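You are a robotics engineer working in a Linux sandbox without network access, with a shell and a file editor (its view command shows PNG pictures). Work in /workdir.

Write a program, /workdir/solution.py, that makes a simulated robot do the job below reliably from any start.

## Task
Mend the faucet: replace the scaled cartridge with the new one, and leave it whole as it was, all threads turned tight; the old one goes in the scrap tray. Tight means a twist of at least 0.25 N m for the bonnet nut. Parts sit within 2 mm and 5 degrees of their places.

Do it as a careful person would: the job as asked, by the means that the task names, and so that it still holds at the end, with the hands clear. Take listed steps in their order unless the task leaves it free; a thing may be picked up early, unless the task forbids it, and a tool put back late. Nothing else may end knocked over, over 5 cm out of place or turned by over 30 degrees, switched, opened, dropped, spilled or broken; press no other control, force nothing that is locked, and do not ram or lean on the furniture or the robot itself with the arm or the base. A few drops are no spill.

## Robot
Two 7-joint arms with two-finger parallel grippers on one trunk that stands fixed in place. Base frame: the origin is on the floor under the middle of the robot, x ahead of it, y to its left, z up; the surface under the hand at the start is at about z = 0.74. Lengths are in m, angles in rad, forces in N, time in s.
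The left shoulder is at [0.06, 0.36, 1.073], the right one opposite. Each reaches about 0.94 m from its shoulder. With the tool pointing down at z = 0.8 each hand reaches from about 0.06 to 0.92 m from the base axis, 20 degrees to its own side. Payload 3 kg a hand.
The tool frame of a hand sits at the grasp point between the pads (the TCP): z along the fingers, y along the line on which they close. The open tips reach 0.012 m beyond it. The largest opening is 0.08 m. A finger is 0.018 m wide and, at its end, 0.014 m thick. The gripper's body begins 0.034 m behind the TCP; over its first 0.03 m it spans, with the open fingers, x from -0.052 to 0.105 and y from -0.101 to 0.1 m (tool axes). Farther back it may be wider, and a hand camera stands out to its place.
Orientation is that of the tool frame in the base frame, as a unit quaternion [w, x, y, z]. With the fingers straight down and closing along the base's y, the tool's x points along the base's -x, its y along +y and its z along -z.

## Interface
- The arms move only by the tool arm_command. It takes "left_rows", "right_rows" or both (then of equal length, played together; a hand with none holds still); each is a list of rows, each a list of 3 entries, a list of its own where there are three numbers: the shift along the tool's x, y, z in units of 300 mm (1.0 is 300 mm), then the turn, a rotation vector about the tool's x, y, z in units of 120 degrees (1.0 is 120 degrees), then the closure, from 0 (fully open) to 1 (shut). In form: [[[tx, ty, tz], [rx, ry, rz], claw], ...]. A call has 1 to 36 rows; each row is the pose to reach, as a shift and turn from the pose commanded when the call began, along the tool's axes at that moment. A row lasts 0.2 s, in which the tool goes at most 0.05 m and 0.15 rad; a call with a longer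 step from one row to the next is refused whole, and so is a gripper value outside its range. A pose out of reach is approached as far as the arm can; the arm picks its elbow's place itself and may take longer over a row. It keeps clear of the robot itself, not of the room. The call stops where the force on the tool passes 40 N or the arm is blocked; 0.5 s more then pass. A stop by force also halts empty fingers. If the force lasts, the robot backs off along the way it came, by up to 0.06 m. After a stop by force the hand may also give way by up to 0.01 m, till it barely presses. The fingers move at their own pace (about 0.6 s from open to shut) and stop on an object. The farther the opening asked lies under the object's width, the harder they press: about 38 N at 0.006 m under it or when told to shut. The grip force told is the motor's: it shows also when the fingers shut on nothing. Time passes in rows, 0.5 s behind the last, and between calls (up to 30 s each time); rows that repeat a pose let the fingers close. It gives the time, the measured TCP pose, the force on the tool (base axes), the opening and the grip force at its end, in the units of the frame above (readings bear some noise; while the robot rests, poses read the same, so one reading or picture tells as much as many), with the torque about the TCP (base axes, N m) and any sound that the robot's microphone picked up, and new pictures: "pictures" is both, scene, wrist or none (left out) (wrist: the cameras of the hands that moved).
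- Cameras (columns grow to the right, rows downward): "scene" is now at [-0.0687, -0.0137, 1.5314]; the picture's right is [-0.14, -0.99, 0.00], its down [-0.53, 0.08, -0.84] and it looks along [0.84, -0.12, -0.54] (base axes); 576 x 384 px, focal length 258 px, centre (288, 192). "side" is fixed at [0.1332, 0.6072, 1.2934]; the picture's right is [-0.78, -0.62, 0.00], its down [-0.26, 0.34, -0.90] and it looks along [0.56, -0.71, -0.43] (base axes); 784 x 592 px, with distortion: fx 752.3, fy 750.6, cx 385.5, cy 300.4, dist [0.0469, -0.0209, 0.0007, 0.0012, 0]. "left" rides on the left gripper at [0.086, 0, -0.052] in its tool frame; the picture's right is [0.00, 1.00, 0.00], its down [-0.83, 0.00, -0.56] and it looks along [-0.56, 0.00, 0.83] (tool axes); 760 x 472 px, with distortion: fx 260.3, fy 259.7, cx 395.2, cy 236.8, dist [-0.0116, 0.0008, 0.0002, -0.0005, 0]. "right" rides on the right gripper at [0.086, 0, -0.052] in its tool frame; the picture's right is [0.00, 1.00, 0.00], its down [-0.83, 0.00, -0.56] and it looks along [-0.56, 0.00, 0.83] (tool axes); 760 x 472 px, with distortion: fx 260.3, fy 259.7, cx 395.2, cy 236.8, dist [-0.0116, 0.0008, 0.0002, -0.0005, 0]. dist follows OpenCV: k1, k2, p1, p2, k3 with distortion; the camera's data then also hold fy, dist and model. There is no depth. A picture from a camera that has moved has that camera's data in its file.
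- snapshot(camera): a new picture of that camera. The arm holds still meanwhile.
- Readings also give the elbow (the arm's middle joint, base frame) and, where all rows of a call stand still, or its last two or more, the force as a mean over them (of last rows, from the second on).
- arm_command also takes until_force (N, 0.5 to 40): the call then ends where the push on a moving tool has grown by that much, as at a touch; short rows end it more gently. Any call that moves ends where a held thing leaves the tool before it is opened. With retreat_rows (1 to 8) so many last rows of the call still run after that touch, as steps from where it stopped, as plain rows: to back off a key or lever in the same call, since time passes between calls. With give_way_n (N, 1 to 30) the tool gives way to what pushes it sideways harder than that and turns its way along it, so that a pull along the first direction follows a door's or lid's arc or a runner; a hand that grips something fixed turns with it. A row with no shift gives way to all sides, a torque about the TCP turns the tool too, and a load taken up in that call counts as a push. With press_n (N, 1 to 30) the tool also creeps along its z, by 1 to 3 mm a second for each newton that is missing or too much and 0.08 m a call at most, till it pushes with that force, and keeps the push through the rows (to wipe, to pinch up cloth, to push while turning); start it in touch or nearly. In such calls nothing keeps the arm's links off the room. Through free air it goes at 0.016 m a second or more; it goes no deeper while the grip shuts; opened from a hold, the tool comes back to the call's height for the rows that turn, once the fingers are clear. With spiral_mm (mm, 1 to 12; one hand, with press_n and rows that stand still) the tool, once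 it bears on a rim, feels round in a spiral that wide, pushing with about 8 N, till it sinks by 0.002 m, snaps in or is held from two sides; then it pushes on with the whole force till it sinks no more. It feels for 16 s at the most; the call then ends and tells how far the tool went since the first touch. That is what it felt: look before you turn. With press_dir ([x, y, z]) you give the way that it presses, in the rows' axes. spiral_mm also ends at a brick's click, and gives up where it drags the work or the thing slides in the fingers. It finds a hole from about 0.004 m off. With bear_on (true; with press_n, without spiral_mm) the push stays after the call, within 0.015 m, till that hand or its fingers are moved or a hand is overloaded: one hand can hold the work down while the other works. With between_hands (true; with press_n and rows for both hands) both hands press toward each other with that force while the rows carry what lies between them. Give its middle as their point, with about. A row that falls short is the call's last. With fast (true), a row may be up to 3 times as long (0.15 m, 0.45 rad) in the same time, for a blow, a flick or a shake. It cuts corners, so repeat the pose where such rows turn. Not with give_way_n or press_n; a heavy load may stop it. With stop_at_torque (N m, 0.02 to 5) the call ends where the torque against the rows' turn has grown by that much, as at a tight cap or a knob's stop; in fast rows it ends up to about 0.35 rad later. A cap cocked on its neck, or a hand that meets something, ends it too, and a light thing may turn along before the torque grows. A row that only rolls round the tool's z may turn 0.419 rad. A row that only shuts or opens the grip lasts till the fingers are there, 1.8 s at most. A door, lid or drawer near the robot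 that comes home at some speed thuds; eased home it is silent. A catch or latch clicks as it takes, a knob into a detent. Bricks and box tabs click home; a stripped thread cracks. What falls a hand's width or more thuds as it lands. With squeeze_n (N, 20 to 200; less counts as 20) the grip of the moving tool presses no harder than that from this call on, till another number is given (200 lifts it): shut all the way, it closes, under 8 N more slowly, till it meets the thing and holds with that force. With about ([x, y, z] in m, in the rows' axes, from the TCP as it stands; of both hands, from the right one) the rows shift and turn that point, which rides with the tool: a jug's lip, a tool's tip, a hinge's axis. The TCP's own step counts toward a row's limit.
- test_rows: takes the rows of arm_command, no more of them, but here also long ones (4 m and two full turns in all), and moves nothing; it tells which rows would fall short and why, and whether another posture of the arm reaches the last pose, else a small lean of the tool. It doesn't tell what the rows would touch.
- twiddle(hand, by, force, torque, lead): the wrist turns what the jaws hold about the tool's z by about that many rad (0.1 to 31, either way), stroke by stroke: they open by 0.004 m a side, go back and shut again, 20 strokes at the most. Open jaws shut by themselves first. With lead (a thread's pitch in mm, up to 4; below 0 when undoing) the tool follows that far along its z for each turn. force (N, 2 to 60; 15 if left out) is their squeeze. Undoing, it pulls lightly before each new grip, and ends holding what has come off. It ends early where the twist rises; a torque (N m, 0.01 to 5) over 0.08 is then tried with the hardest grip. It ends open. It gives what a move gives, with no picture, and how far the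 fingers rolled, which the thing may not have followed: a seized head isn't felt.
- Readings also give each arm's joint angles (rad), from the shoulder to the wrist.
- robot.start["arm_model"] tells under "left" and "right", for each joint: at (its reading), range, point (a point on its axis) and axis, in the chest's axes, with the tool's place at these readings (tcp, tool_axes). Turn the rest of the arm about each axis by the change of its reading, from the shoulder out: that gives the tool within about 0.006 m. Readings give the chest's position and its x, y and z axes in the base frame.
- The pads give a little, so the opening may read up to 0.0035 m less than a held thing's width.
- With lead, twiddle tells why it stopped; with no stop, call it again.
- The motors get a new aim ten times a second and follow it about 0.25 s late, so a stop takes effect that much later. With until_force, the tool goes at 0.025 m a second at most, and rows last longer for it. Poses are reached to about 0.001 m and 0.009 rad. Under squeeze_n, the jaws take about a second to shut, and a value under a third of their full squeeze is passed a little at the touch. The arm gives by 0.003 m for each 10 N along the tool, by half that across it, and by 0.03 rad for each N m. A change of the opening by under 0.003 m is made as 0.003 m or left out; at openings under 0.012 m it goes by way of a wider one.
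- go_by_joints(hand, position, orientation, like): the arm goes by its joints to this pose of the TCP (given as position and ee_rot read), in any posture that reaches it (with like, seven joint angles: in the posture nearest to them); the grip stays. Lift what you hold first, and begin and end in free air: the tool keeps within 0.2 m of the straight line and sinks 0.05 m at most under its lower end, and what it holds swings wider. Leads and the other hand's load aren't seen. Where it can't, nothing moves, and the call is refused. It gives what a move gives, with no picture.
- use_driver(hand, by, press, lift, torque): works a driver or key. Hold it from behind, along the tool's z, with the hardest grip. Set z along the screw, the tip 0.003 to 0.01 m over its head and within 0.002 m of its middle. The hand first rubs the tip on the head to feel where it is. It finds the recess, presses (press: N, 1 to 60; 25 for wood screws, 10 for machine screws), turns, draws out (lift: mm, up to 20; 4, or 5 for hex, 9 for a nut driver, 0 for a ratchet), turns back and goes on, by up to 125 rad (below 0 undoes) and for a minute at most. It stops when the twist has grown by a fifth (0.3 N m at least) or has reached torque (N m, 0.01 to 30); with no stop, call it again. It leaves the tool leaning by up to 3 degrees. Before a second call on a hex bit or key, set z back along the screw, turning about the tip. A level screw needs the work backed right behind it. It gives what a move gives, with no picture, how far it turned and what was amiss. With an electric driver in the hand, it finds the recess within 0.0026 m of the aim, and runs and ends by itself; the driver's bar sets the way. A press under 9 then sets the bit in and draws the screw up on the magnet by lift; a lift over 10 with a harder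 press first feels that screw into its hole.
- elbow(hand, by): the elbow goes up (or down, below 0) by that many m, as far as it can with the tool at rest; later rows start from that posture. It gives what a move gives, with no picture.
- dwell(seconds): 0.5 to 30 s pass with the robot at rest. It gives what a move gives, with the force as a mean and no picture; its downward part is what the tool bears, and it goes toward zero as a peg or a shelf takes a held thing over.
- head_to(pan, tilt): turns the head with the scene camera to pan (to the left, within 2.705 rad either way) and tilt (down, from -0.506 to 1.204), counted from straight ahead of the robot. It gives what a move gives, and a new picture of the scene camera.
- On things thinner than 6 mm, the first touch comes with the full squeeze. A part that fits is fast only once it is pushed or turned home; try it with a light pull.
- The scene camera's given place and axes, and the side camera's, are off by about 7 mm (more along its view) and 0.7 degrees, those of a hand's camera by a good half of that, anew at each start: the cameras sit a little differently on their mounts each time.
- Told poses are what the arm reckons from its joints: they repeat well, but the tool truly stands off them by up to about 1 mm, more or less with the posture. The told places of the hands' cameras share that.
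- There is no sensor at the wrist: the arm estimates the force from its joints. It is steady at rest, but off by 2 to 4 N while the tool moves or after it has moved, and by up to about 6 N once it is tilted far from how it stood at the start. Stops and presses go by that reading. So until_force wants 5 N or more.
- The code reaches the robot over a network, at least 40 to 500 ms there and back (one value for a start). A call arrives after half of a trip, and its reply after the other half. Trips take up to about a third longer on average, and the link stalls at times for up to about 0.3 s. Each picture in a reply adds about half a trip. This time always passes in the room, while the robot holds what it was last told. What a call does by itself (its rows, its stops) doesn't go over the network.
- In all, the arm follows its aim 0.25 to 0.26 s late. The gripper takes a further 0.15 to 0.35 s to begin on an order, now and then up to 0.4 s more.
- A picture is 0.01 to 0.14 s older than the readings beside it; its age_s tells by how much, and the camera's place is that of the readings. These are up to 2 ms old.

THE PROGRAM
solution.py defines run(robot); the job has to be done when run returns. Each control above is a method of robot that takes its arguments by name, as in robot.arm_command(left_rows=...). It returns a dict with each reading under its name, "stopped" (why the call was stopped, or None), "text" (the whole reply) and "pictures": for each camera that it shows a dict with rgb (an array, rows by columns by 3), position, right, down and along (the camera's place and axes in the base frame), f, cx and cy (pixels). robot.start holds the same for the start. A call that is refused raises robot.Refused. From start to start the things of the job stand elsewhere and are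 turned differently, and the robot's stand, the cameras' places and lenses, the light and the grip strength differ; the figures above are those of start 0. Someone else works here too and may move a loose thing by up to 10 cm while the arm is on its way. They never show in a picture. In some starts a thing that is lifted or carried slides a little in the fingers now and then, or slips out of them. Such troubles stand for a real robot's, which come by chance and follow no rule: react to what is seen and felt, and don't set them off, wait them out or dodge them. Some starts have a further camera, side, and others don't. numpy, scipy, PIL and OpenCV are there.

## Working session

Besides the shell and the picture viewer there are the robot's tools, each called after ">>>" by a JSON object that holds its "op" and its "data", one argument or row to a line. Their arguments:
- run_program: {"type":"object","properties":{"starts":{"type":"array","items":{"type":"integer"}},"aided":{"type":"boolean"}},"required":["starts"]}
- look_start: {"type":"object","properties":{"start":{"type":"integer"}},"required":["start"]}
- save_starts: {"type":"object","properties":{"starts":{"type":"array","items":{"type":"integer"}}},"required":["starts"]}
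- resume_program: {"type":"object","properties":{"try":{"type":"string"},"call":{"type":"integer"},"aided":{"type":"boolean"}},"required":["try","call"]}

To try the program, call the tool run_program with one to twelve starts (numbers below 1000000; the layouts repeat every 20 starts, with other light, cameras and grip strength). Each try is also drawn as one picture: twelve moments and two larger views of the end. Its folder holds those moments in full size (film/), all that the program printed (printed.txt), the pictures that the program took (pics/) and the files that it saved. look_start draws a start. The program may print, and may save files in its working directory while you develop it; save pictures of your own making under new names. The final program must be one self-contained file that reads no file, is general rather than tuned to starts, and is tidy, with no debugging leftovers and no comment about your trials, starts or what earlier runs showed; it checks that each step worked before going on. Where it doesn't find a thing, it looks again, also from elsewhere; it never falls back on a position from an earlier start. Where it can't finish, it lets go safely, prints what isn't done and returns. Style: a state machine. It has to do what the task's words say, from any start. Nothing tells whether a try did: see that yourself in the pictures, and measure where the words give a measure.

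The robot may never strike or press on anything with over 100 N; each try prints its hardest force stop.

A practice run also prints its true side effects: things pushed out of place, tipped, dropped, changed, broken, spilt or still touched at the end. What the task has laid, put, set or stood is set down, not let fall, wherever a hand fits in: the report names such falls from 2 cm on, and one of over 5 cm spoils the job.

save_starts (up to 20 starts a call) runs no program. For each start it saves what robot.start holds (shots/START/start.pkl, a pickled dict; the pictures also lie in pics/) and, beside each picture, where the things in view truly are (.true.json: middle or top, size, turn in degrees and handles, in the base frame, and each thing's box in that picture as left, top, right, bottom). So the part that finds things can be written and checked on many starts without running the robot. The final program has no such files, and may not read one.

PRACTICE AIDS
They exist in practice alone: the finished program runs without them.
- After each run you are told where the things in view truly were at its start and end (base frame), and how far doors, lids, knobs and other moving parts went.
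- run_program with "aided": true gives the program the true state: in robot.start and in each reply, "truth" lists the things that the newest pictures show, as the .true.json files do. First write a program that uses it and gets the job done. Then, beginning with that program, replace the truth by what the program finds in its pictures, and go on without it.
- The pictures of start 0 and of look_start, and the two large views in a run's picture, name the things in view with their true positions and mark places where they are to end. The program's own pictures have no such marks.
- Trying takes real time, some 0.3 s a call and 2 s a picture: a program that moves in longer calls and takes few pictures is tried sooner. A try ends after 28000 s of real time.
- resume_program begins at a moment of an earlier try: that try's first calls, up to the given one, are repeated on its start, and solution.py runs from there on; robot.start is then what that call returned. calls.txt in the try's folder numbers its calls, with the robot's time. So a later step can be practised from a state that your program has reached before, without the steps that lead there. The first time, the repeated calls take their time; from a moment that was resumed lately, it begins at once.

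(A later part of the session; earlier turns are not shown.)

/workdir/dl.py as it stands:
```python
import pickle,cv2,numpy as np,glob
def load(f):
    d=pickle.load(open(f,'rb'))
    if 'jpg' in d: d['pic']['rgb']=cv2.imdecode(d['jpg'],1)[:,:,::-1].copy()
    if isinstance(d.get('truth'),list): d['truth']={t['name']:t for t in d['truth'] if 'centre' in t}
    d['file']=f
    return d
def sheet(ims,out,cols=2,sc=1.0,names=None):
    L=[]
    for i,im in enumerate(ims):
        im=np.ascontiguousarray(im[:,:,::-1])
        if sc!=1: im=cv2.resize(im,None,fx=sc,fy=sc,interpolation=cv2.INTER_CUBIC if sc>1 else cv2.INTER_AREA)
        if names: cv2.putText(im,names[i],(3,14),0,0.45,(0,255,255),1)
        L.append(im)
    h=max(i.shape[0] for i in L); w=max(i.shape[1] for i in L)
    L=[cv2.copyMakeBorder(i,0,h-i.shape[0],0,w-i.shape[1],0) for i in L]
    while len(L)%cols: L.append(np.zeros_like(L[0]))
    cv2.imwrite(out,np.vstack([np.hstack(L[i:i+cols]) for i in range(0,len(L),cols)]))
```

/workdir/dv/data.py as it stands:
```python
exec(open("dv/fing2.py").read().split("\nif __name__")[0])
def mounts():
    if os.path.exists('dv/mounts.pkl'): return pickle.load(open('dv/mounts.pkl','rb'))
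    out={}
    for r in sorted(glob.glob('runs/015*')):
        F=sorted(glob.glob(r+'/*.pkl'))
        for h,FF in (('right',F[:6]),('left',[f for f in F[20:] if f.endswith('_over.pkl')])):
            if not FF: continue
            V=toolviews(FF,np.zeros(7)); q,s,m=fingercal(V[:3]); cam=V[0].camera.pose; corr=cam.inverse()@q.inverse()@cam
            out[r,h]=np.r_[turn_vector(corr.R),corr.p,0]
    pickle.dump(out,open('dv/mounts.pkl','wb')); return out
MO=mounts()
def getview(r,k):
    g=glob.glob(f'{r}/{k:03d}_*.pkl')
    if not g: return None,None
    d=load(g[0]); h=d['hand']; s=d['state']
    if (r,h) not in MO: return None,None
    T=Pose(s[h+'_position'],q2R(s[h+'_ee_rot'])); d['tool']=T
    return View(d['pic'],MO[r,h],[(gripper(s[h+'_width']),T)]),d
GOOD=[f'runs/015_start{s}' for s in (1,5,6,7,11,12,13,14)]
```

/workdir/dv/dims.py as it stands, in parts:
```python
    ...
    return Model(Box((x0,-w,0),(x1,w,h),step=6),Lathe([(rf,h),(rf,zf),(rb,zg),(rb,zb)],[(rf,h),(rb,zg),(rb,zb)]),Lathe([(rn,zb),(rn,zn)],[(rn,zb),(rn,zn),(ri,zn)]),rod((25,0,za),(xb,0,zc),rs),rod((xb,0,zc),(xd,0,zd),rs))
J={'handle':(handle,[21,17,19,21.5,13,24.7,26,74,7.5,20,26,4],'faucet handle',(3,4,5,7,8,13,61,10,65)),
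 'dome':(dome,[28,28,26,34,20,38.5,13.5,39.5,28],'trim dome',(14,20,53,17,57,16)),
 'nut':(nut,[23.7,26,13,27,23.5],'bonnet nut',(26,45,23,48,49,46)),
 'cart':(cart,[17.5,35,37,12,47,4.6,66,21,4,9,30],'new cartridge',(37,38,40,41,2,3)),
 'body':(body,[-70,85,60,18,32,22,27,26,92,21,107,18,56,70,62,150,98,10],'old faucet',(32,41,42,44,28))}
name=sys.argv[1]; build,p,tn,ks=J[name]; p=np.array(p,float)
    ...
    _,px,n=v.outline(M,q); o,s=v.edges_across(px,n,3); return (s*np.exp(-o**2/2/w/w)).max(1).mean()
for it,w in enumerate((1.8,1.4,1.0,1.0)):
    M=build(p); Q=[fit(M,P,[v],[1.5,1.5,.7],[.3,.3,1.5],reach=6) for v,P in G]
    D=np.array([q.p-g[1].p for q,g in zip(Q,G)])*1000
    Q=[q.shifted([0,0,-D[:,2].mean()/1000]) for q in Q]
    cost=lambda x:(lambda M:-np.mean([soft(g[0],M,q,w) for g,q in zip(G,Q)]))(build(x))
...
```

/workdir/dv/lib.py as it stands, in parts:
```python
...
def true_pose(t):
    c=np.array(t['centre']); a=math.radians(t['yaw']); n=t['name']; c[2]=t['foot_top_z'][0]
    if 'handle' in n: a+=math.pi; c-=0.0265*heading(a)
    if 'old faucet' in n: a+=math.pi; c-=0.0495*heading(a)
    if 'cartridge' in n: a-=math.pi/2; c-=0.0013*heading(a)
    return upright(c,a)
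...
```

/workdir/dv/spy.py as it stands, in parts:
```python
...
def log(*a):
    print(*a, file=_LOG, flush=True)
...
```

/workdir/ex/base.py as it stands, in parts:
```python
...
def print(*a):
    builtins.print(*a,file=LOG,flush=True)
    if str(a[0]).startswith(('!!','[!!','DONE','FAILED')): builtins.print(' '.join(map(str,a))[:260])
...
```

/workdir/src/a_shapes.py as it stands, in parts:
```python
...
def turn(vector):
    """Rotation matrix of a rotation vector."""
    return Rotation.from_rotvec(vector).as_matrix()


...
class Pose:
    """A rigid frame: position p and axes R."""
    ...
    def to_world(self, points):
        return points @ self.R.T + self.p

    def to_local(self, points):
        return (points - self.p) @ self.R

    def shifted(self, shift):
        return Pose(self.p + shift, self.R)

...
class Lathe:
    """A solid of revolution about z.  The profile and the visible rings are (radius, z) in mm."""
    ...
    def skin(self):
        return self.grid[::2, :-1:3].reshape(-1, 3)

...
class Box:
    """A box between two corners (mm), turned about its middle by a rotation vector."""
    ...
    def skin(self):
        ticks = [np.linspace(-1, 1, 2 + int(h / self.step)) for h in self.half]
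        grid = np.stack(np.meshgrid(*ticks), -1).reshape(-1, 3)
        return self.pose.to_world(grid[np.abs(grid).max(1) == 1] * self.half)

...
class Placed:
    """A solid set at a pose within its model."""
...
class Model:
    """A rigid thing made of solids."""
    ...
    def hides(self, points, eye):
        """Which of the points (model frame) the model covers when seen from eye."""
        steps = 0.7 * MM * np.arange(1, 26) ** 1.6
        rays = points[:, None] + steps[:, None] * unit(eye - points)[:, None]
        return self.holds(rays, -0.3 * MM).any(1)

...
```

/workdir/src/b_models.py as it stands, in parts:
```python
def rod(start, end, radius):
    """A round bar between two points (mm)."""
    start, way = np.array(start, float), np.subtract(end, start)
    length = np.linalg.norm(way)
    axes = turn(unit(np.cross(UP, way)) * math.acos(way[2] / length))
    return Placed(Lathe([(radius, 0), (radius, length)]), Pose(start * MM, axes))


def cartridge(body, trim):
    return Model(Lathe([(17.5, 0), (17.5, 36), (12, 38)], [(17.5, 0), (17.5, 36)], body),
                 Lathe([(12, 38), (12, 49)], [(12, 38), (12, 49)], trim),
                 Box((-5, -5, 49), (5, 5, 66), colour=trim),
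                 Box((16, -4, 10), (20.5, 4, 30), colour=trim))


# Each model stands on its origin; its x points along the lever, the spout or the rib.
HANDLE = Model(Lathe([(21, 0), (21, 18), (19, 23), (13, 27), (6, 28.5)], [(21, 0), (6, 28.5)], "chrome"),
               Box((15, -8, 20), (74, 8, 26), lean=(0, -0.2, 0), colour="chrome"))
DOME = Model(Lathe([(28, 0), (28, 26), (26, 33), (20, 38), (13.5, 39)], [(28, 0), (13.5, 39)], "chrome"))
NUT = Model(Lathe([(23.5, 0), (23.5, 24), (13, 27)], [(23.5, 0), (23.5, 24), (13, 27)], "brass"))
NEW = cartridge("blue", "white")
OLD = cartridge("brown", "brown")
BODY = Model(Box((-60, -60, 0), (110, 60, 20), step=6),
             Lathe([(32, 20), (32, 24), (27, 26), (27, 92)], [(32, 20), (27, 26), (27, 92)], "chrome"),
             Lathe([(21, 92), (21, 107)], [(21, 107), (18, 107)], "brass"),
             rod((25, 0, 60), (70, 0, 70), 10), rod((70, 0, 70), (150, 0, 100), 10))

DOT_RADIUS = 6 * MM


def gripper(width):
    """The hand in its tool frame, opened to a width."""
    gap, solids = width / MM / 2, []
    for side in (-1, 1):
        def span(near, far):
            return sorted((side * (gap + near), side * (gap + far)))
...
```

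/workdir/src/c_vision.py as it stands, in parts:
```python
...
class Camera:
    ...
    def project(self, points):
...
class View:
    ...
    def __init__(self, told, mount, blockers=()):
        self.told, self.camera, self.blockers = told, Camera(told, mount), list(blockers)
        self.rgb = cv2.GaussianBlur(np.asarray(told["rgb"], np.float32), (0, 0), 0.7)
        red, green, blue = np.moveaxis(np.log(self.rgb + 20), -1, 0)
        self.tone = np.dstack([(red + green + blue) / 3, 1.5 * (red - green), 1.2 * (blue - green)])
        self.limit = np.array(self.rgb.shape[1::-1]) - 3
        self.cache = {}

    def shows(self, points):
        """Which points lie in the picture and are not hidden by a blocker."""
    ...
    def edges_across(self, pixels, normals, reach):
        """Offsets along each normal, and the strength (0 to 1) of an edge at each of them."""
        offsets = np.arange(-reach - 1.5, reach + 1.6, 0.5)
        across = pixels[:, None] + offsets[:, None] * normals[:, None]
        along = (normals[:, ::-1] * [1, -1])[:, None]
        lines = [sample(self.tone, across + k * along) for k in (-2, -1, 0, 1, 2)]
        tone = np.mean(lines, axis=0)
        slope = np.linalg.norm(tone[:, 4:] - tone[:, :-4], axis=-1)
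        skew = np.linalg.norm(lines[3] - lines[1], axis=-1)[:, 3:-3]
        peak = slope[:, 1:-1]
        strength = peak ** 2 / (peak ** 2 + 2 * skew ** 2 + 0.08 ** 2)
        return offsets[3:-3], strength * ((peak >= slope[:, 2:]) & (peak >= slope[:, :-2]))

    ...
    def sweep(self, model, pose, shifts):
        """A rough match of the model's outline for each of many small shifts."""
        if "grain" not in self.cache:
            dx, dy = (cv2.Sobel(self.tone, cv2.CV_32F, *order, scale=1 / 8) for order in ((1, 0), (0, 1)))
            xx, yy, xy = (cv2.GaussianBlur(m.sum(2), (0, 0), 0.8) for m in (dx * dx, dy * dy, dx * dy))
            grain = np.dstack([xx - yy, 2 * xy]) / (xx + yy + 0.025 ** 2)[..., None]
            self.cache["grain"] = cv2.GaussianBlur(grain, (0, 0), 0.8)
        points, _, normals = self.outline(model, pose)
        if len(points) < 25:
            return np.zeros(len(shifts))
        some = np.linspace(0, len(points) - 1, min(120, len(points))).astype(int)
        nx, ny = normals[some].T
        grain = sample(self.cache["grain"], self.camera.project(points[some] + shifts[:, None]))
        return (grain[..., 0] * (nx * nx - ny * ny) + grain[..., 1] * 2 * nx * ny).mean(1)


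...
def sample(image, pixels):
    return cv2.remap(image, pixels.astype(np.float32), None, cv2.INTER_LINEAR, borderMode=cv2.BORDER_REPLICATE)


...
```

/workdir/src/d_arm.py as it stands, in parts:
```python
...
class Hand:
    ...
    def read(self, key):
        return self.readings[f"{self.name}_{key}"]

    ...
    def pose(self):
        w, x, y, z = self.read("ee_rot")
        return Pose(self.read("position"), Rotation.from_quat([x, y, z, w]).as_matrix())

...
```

View /workdir/v/a.png

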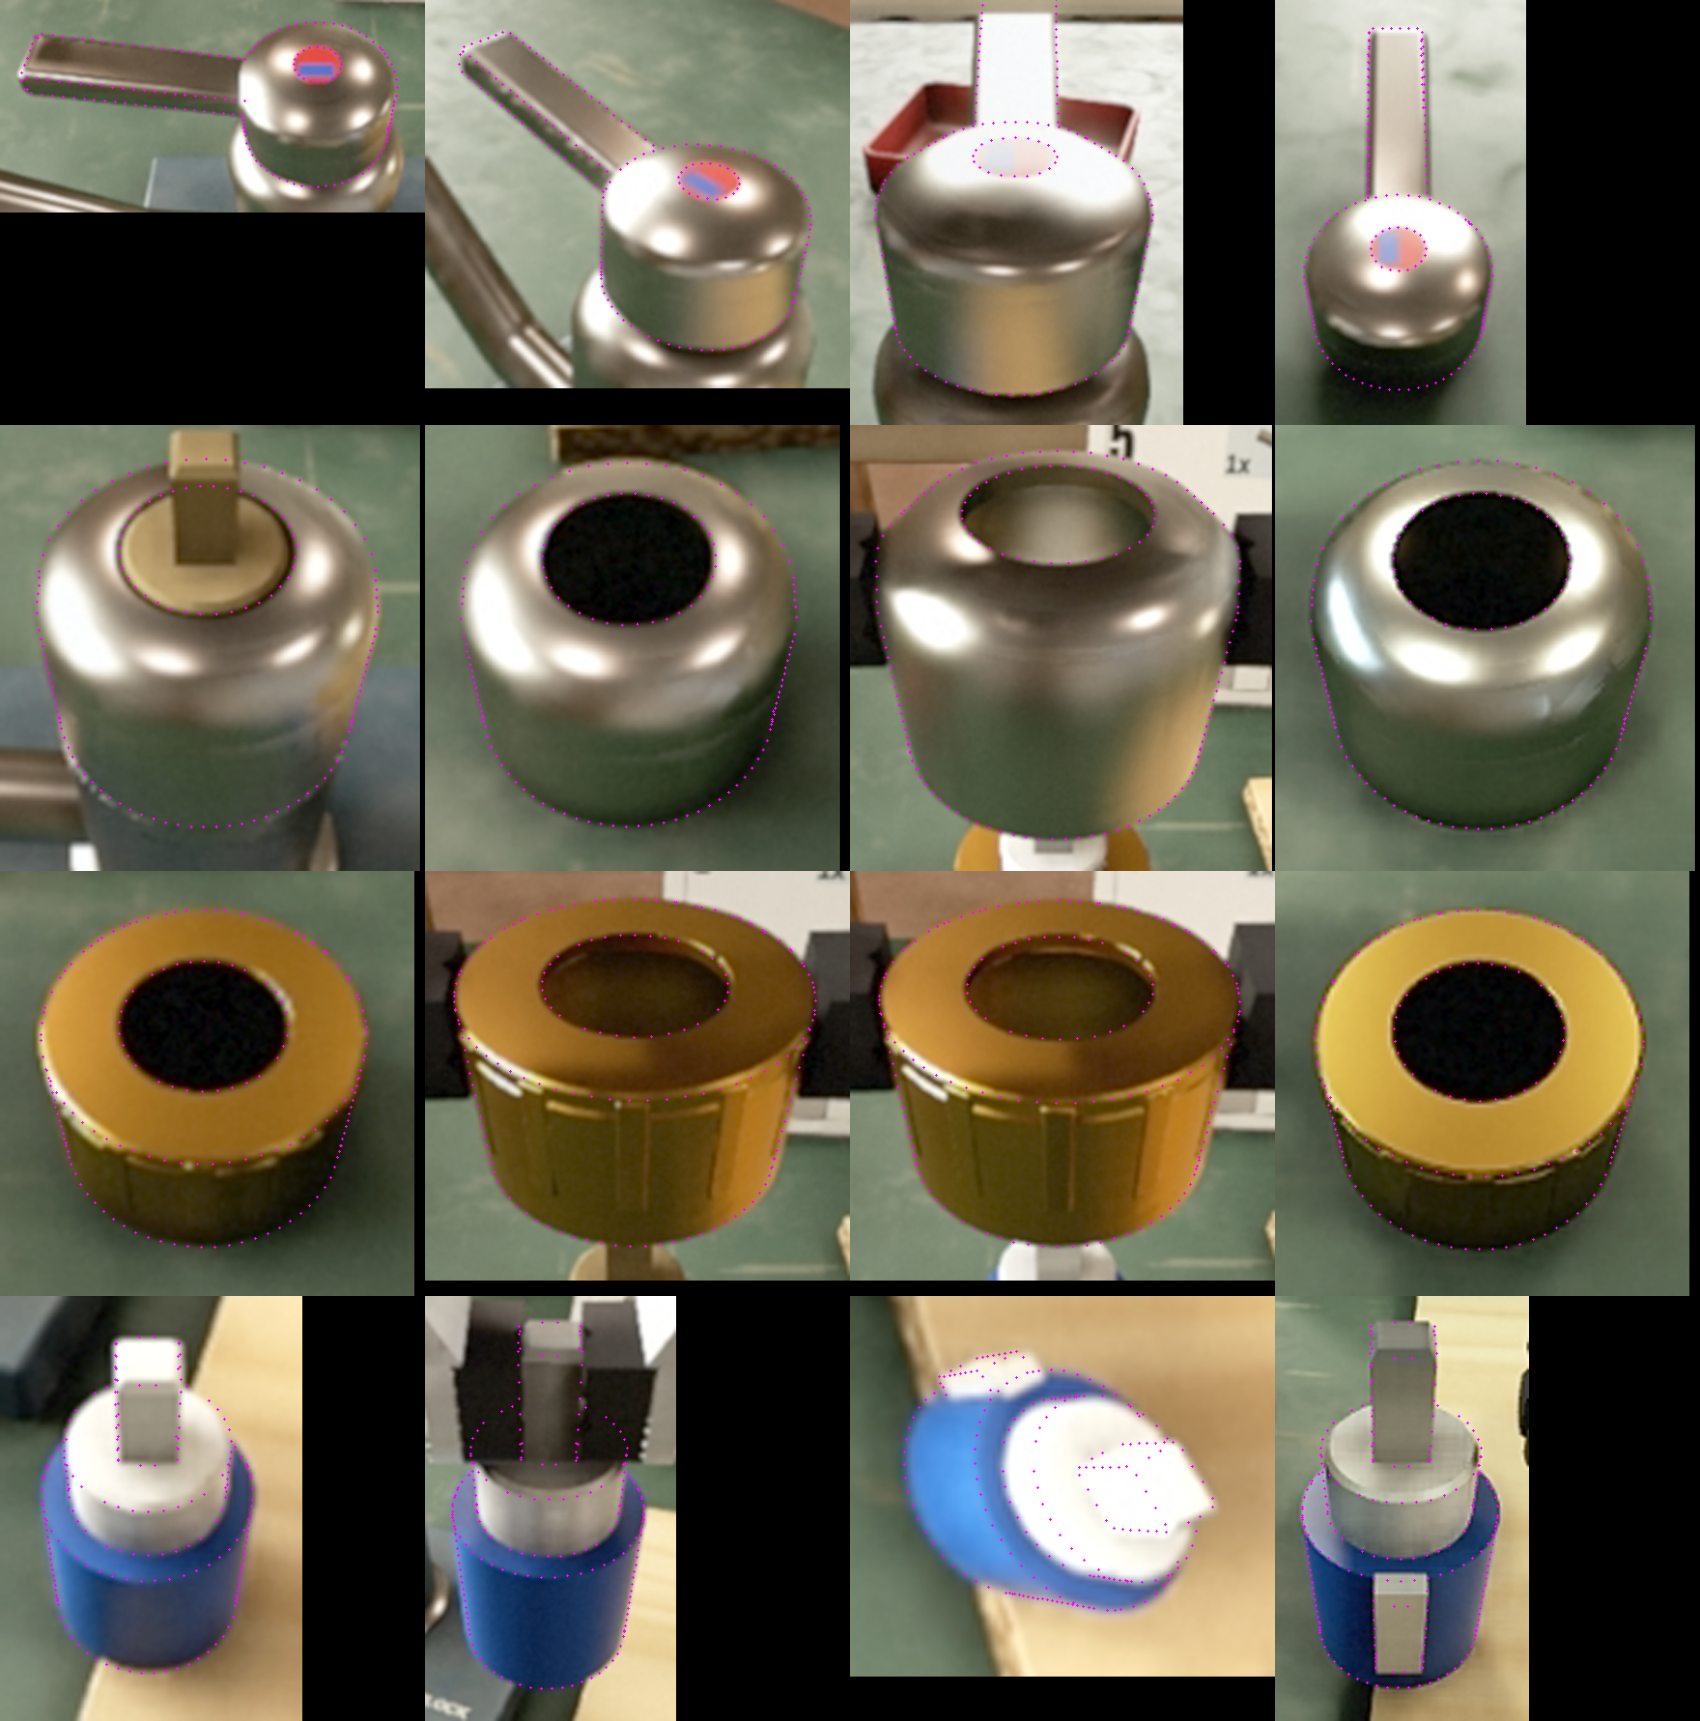

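View /workdir/v/body.png

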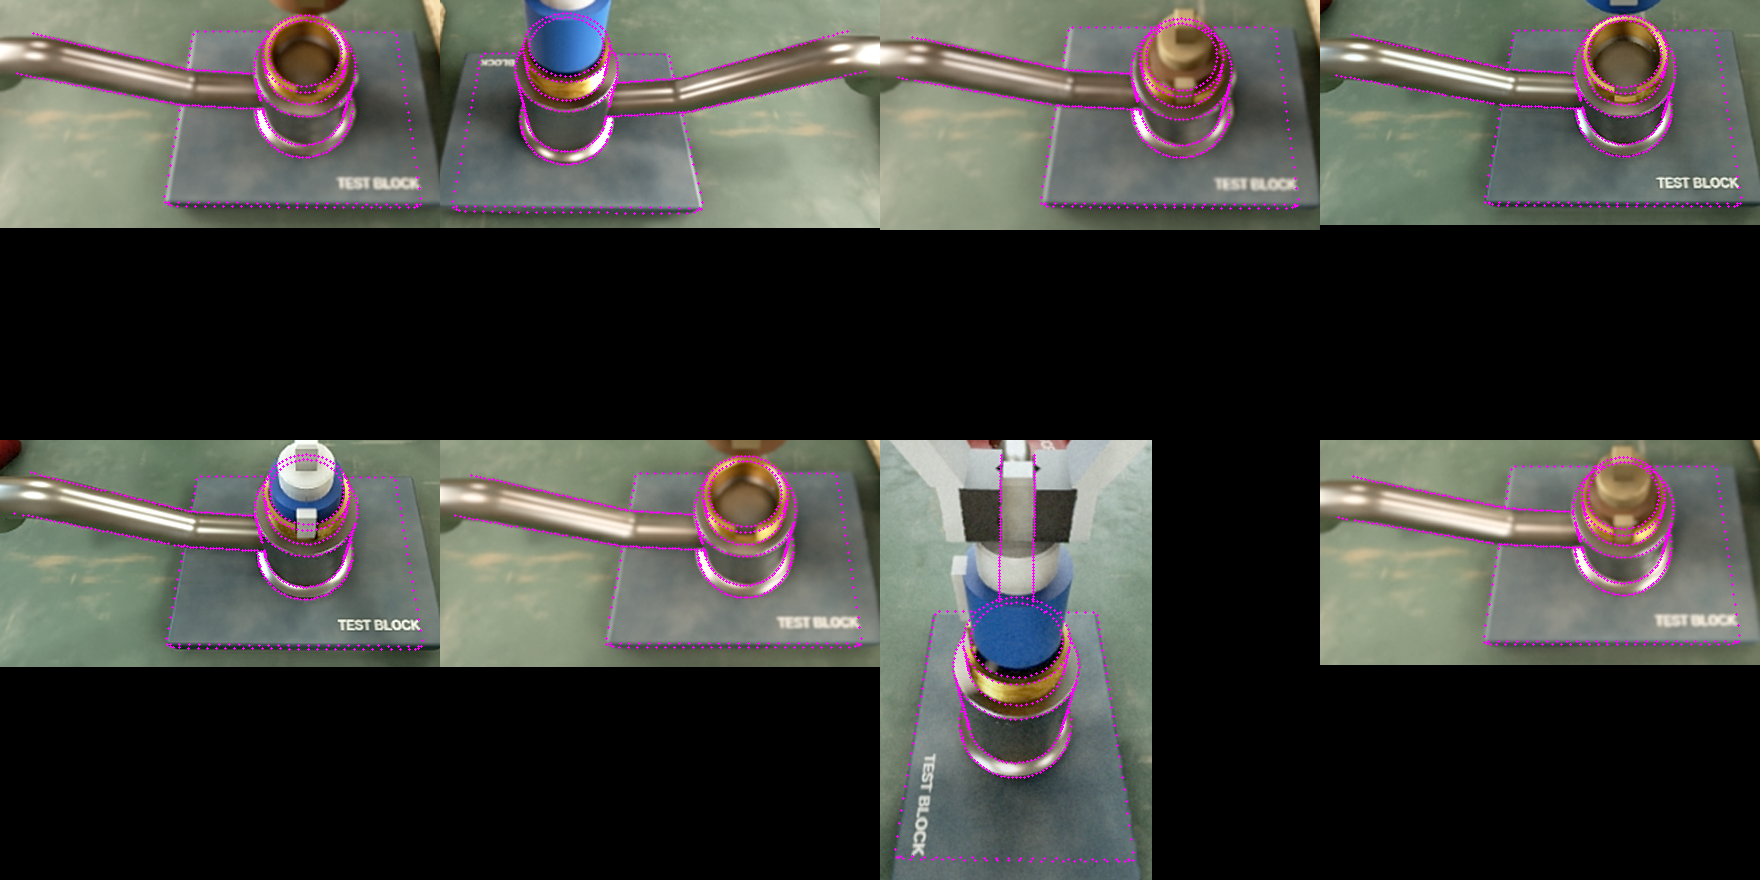

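```bash
cd /workdir && python3 - <<'E'
s=open('src/c_vision.py').read()
s=s.replace('''        red, green, blue = np.moveaxis(np.log(self.rgb + 20), -1, 0)
        self.tone = np.dstack([(red + green + blue) / 3, 1.5 * (red - green), 1.2 * (blue - green)])''','''        red, green, blue = np.moveaxis(self.rgb, -1, 0)
        self.tone = np.dstack([(red + green + blue) / 3 + 20, 1.5 * (red - green), 1.2 * (blue - green)])''')
s=s.replace('''        strength = peak ** 2 / (peak ** 2 + 2 * skew ** 2 + 0.08 ** 2)''','''        strength = peak ** 2 / (peak ** 2 + 2 * skew ** 2 + (0.08 * tone[:, 3:-3, 0]) ** 2)''')
s=s.replace('''(xx + yy + 0.025 ** 2)[..., None]''','''(xx + yy + (0.025 * self.tone[..., 0]) ** 2)[..., None]''')
open('src/c_vision.py','w').write(s)
s=open('dv/dims.py').read()
s=s.replace("q.shifted([0,0,-D[:,2].mean()/1000])","q.shifted(-D.mean(0)*[1,0,1]/1000)")
s=s.replace("[21,17,19,21.5,13,24.7,26,74,7.5,20,26,4]","[21.0, 19.6, 19.9, 21.4, 13.4, 25.4, 26.1, 72.0, 7.2, 19.3, 25.5, 4.1]").replace("[28,28,26,34,20,38.5,13.5,39.5,28]","[27.5, 28.2, 26.3, 34.1, 20.7, 38.5, 13.4, 39.4, 27.7]").replace("[23.7,26,13,27,23.5]","[24,26.5,13,26.7,23.5]").replace("[17.5,35,37,12,47,4.6,66,21,4,9,30]","[17.3, 34.1, 35, 12.7, 46.7, 4.5, 65.3, 20.3, 4.4, 10.9, 31.2]").replace("[-70,85,60,18,32,22,27,26,92,21,107,18,56,70,62,150,98,10]","[-85, 85.0, 59.5, 20.7, 32.7, 25.2, 27.3, 30.3, 90.3, 21.2, 107.9, 18.1, 50.4, 73.1, 57.6, 140, 100.6, 10.6]").replace("(1.8,1.4,1.0,1.0)","(1.4,1.0,1.0,0.8,0.8)")
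open('dv/dims.py','w').write(s)
E
cp dv/mounts.pkl /tmp/m0.pkl; rm dv/mounts.pkl; python3 dv/data.py; python3 -c "
import pickle,numpy as np
a=pickle.load(open('/tmp/m0.pkl','rb'));b=pickle.load(open('dv/mounts.pkl','rb'));print(np.mean([b[k]-a[k] for k in a],0)*1000)"
(export OMP_NUM_THREADS=1; for n in handle nut cart; do python3 dv/dims.py $n|tail -2; done > /tmp/a.txt 2>&1 &  for n in dome body; do python3 dv/dims.py $n|tail -2; done > /tmp/b.txt 2>&1; wait); cat /tmp/a.txt /tmp/b.txt
python3 - <<'E'
import json,glob
for s in range(20):
    T={}
    for f in glob.glob(f'shots/{s}/pics/*.true.json'):
        for t in json.load(open(f))['things']:
            if 'centre' in t: T[t['name']]=t
    l=T.get('faucet leaflet'); d=T.get('trim dome'); c=T['new cartridge']; tr=T.get('scrap tray')
    print(s,d['centre'][:2],'leaf',l and (l['centre'],l['size'],l['yaw'],l['tilt']),'cart',c['centre'],c['yaw'],'tray',tr['centre'][:2],'board',T['faucet parts board']['centre'][:2])
E
```

```text
[ 0.31701487  0.24812754 -0.3570051  -0.01953328  0.10177978  0.23188259
  0.        ]
[21.0, 19.9, 19.9, 21.4, 13.3, 25.4, 26.2, 71.5, 6.9, 18.5, 25.6, 4.1] -0.656 off [0.05 0.46 0.04] [0.67 0.93 0.27]
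[21.0, 19.9, 19.9, 21.4, 13.3, 25.4, 26.2, 71.5, 6.9, 18.5, 25.6, 4.1] -0.655 off [0.04 0.45 0.04] [0.67 0.94 0.25]
[24.1, 26.4, 13.1, 26.3, 24.7] -0.777 off [-0.02 -0.2   0.01] [0.49 0.45 0.34]
[24.1, 26.4, 13.1, 26.3, 24.7] -0.778 off [-0.03 -0.19  0.01] [0.48 0.45 0.34]
[17.6, 34.0, 34.1, 12.7, 46.3, 4.5, 64.4, 20.6, 4.3, 10.8, 32.3] -0.624 off [-0.27 -0.25  0.1 ] [0.98 1.04 0.31]
[17.6, 34.0, 34.1, 12.7, 46.2, 4.5, 64.5, 20.6, 4.3, 10.8, 32.2] -0.627 off [-0.25 -0.26  0.09] [0.98 1.05 0.31]
[27.5, 28.2, 26.1, 34.1, 20.7, 38.5, 13.6, 39.4, 27.8] -0.682 off [-0.07 -0.26  0.  ] [0.58 0.63 0.34]
[27.5, 28.2, 26.1, 34.1, 20.7, 38.5, 13.6, 39.4, 27.8] -0.682 off [-0.06 -0.26 -0.01] [0.58 0.64 0.34]
[-84.2, 84.8, 59.0, 21.2, 32.6, 28.0, 27.3, 30.6, 92.1, 21.3, 107.1, 18.5, 49.3, 71.8, 57.9, 136.4, 101.3, 10.7] -0.601 off [0.24 0.61 0.03] [1.09 1.21 0.29]
[-84.1, 84.7, 59.0, 21.5, 32.6, 28.0, 27.3, 30.6, 91.9, 21.3, 107.3, 18.5, 49.6, 71.9, 57.9, 136.4, 101.3, 10.7] -0.603 off [ 0.24  0.58 -0.01] [1.11 1.22 0.29]
0 [0.632, -0.099] leaf None cart [0.633, -0.238, 0.785] -165.0 tray [0.707, 0.223] board [0.64, -0.328]
1 [0.682, -0.099] leaf None cart [0.589, -0.226, 0.785] 111.0 tray [0.679, 0.244] board [0.693, -0.317]Traceback (most recent call last):
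  File "<stdin>", line 8, in <module>
TypeError: 'NoneType' object is not subscriptable
```

```bash
cd /workdir && python3 - <<'E'
import json,glob,pickle
for s in range(20):
    T={}
    for f in glob.glob(f'shots/{s}/pics/*.true.json'):
        for t in json.load(open(f))['things']:
            if 'centre' in t: T[t['name']]=t
    for f in glob.glob(f'runs/01[345]_start{s}/*.pkl'):
        t=pickle.load(open(f,'rb'))['truth']
        if isinstance(t,list): t={x['name']:x for x in t if 'centre' in x}
        if 'faucet leaflet' in t: T['faucet leaflet']=t['faucet leaflet']; break
    g=lambda n,k='centre':T[n][k] if n in T else None
    print(s,g('trim dome')[:2],'leaf',g('faucet leaflet'),g('faucet leaflet','size'),g('faucet leaflet','yaw'),'cart',g('new cartridge')[:2],'tray',g('scrap tray'),'board',g('faucet parts board')[:2])
E
python3 -c "
from dl import *
ims=[]
for s in (3,18,4,16):
    d=pickle.load(open(f'shots/{s}/start.pkl','rb'))['pictures']
    ims+= [d['right']['rgb'][::-1,::-1]]
sheet(ims,'v/a.png',2,1.1)"
```

```text
0 [0.632, -0.099] leaf None None None cart [0.633, -0.238] tray [0.707, 0.223, 0.755] board [0.64, -0.328]
1 [0.682, -0.099] leaf [0.969, -0.329, 0.873] [0.42, 0.193, 0.265] -93.0 cart [0.589, -0.226] tray [0.679, 0.244, 0.755] board [0.693, -0.317]Traceback (most recent call last):
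  File "<stdin>", line 12, in <module>
TypeError: 'NoneType' object is not subscriptable
```

View /workdir/v/a.png

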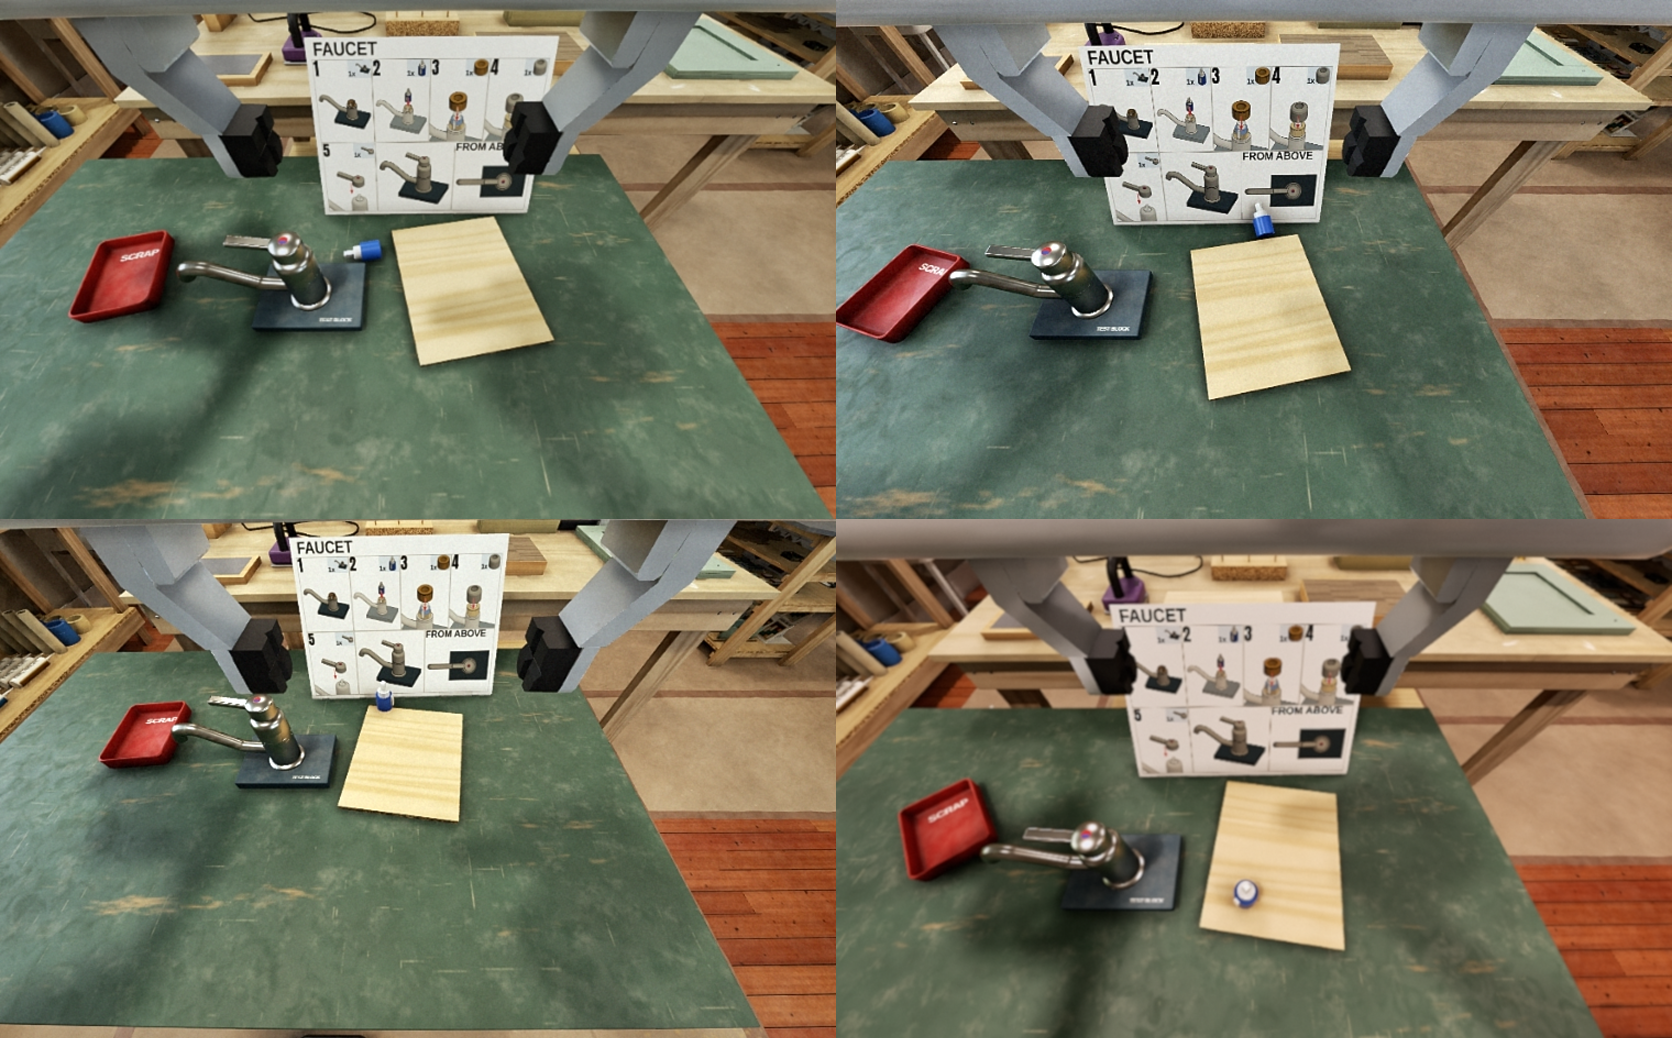

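```bash
cd /workdir && python3 - <<'E'
s=open('src/b_models.py').read()
a=s.index('def cartridge'); b=s.index('DOT_RADIUS')
s=s[:a]+'''def cartridge(body, trim):
    return Model(Lathe([(17.5, 0), (17.5, 34)], [(17.5, 0), (17.5, 34)], body),
                 Lathe([(12.7, 34), (12.7, 46.3)], [(12.7, 34), (12.7, 46.3)], trim),
                 Box((-4.5, -4.5, 46.3), (4.5, 4.5, 65), colour=trim),
                 Box((16, -4.3, 10.8), (20.6, 4.3, 32.2), colour=trim))


# Each model stands on its origin; its x points along the lever, the spout or the rib.
HANDLE = Model(Lathe([(21, 0), (21, 19.9), (19.9, 21.4), (13.3, 25.4), (6, 26.2)], [(21, 0), (6, 26.2)], "chrome"),
               Box((15, -7, 18.7), (72, 7, 25.6), lean=(0, -0.205, 0), colour="chrome"))
DOME = Model(Lathe([(27.7, 0), (27.5, 28.2), (26.1, 34.1), (20.7, 38.5), (13.6, 39.4)],
                   [(27.7, 0), (13.6, 39.4)], "chrome"))
NUT = Model(Lathe([(24.4, 0), (24.2, 26.4)], [(24.4, 0), (24.2, 26.4), (13.1, 26.4)], "brass"))
NEW = cartridge("blue", "white")
OLD = cartridge("brown", "brown")
BODY = Model(Box((-84.5, -59.3, 0), (84.5, 59.3, 21.5), step=6),
             Lathe([(32.6, 21.5), (32.6, 28), (27.3, 30.6), (27.3, 92)], [(32.6, 21.5), (27.3, 30.6), (27.3, 92)]),
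             Lathe([(21.3, 92), (21.3, 107.2)], [(21.3, 92), (21.3, 107.2), (18.5, 107.2)], "brass"),
             rod((25, 0, 49.6), (72, 0, 58), 10.7), rod((72, 0, 58), (136, 0, 101), 10.7))
SPOUT_END = Model(Box((125, -12, 70), (186, 12, 115), step=6))
BOARD = Model(Box((-105, -130, 0), (105, 130, 12), step=8))
TRAY = Model(Box((-60, -80, 0), (60, 80, 4), step=8),
             *[Box((x - 2, -80, 0), (x + 2, 80, 30), step=8) for x in (-58, 58)],
             *[Box((-60, y - 2, 0), (60, y + 2, 30), step=8) for y in (-78, 78)])
LEAFLET = Model(Placed(Box((0, -210, 0), (40, 210, 282), step=12), Pose(R=turn(0.35 * Y))))

'''+s[b:]
open('src/b_models.py','w').write(s)
E
cat > dv/col.py <<'E'
exec(open('dv/data.py').read())
R={}
def add(k,rgb): R.setdefault(k,[]).append(rgb.reshape(-1,3))
def surf(v,M,P,sol):
    pts=sol.skin(); eye=P.to_local(v.camera.pose.p); pts=pts[~M.hides(pts,eye)]; W=P.to_world(pts); W=W[v.shows(W)]
    if len(W)<5: return np.zeros((0,3))
    u=v.camera.project(W); u=u.mean(0)+(u-u.mean(0))*.85
    return sample(v.rgb,u[None])[0]
for r in GOOD:
    for k,n,M,i,c in [(1,'new cartridge',NEW,0,'blue'),(37,'new cartridge',NEW,0,'blue'),(37,'new cartridge',NEW,1,'white'),(36,'scaled cartridge',OLD,0,'brown'),(32,'scaled cartridge',OLD,0,'brown'),(36,'scaled cartridge',OLD,1,'olive'),(45,'bonnet nut',NUT,0,'nutside'),(53,'trim dome',DOME,0,'chrome')]:
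        v,d=getview(r,k)
        if n in d['truth']:
            P=true_pose(d['truth'][n]); add(c,surf(v,M,P,M.solids[i]))
            if c=='nutside': a=np.linspace(0,6.28,30); add('nuttop',sample(v.rgb,v.camera.project(P.to_world(np.c_[.018*np.cos(a),.018*np.sin(a),0*a+.0264]))[None]))
    v,d=getview(r,1); rng=np.random.default_rng(0); U=rng.uniform(-1,1,(200,3))
    f=lambda c,h:sample(v.rgb,v.camera.project(np.array(c)+U*h)[None])
    add('table',f([.5,-.1,.74],[.04,.25,0])); print(r[-2:],np.median(R['table'][-1],0))
    c=d['truth']['faucet parts board']['centre']; add('wood',f(c,[.06,.06,0]))
    c=d['truth']['scrap tray']['centre']; add('tray',f(c,[.03,.03,0]))
    c=d['truth']['trim dome']['centre']; add('block',f([c[0]-.045,c[1]+.03,.7615],[.008,.04,0]))
    if 'faucet leaflet' in d['truth']: c=d['truth']['faucet leaflet']['centre']; add('leaf',f([c[0]-.08,c[1]+.1,.78],[0,.05,.02]))
for k,L in R.items():
    A=np.vstack(L)+8; q=lambda x:np.percentile(x,[5,25,50,75,95])
    print(f'{k:8}','R/G',q(A[:,0]/A[:,1]),'B/G',q(A[:,2]/A[:,1]),'G',q(A[:,1]-8).round(0))
E
python3 dv/col.py
```

```text
t1 [83.62 97.64 73.2 ]Traceback (most recent call last):
  File "/workdir/dv/col.py", line 19, in <module>
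    c=d['truth']['scrap tray']['centre']; add('tray',f(c,[.03,.03,0]))
      ~~~~~~~~~~^^^^^^^^^^^^^^
KeyError: 'scrap tray'
```

```bash
cd /workdir && sed -i "s/^    c=d\['truth'\]\['scrap tray'\]/    if 'scrap tray' in d['truth']: c=d['truth']['scrap tray']/; s/^    c=d\['truth'\]\['faucet parts board'\]/    if 'faucet parts board' in d['truth']: c=d['truth']['faucet parts board']/" dv/col.py && python3 dv/col.py && python3 -c "
from dl import *
for s in range(20):
    d=pickle.load(open(f'shots/{s}/start.pkl','rb'))['pictures']
    print(s,[np.median(d[h]['rgb'][40:140,250:550].reshape(-1,3),0).astype(int).tolist() for h in('right','left')],end=' ')
"
```

```text
t1 [83.62 97.64 73.2 ]
t5 [75.37 92.49 67.2 ]
t6 [ 86.91 104.24  81.15]
t7 [ 91.63 107.26  84.3 ]
11 [ 91.37 102.71  80.79]
12 [ 90.52 100.59  73.96]
13 [77.91 87.88 67.28]
14 [ 94.62 106.69  81.58]
blue     R/G [0.4  0.54 0.72 0.88 1.06] B/G [0.99 1.46 1.74 1.94 2.26] G [ 24.  35.  50.  72. 112.]
white    R/G [0.92 0.99 1.02 1.06 1.14] B/G [0.85 0.9  0.95 0.99 1.05] G [ 75. 125. 165. 214. 253.]
brown    R/G [1.24 1.51 1.72 2.   2.66] B/G [0.48 0.55 0.63 0.73 0.88] G [ 2.  9. 19. 44. 91.]
olive    R/G [1.2  1.27 1.41 1.56 1.82] B/G [0.44 0.49 0.54 0.59 0.66] G [ 12.  25.  42.  75. 132.]
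nutside  R/G [1.07 1.17 1.3  1.48 1.65] B/G [0.24 0.28 0.32 0.42 0.58] G [  8.  20.  52.  94. 144.]
nuttop   R/G [1.37 1.47 1.52 1.62 1.67] B/G [0.23 0.24 0.27 0.28 0.3 ] G [ 63.  73.  86. 105. 134.]
chrome   R/G [0.77 0.91 1.02 1.1  1.18] B/G [0.61 0.7  0.81 0.88 0.99] G [  3.  37.  73. 126. 237.]
table    R/G [0.81 0.84 0.87 0.9  0.96] B/G [0.73 0.76 0.78 0.8  0.84] G [ 79.  93. 101. 112. 132.]
wood     R/G [1.09 1.12 1.16 1.2  1.25] B/G [0.61 0.64 0.66 0.68 0.72] G [139. 160. 172. 184. 196.]
block    R/G [0.81 0.86 0.88 0.91 0.95] B/G [0.93 0.96 0.99 1.01 1.04] G [57. 70. 79. 89. 99.]
tray     R/G [1.49 1.95 2.35 2.84 3.52] B/G [0.82 0.86 0.89 0.93 0.99] G [ 32.  47.  73.  97. 145.]
leaf     R/G [0.98 1.01 1.04 1.06 1.1 ] B/G [0.87 0.9  0.92 0.93 0.95] G [135. 177. 196. 215. 218.]
0 [[93, 110, 96], [76, 90, 78]] 1 [[82, 97, 72], [97, 107, 79]] 2 [[119, 127, 93], [114, 117, 87]] 3 [[99, 120, 97], [96, 118, 95]] 4 [[100, 118, 92], [103, 112, 84]] 5 [[89, 109, 80], [73, 84, 61]] 6 [[85, 103, 82], [101, 104, 76]] 7 [[82, 101, 79], [75, 70, 53]] 8 [[100, 112, 82], [99, 119, 94]] 9 [[104, 121, 99], [89, 100, 80]] 10 [[107, 125, 111], [97, 107, 86]] 11 [[91, 104, 82], [77, 90, 74]] 12 [[91, 105, 77], [64, 76, 57]] 13 [[78, 91, 69], [68, 80, 64]] 14 [[103, 116, 87], [82, 92, 71]] 15 [[85, 93, 70], [112, 125, 98]] 16 [[99, 106, 85], [110, 119, 90]] 17 [[85, 93, 71], [91, 107, 82]] 18 [[89, 110, 93], [87, 109, 95]] 19 [[88, 103, 85], [106, 123, 105]] 
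```

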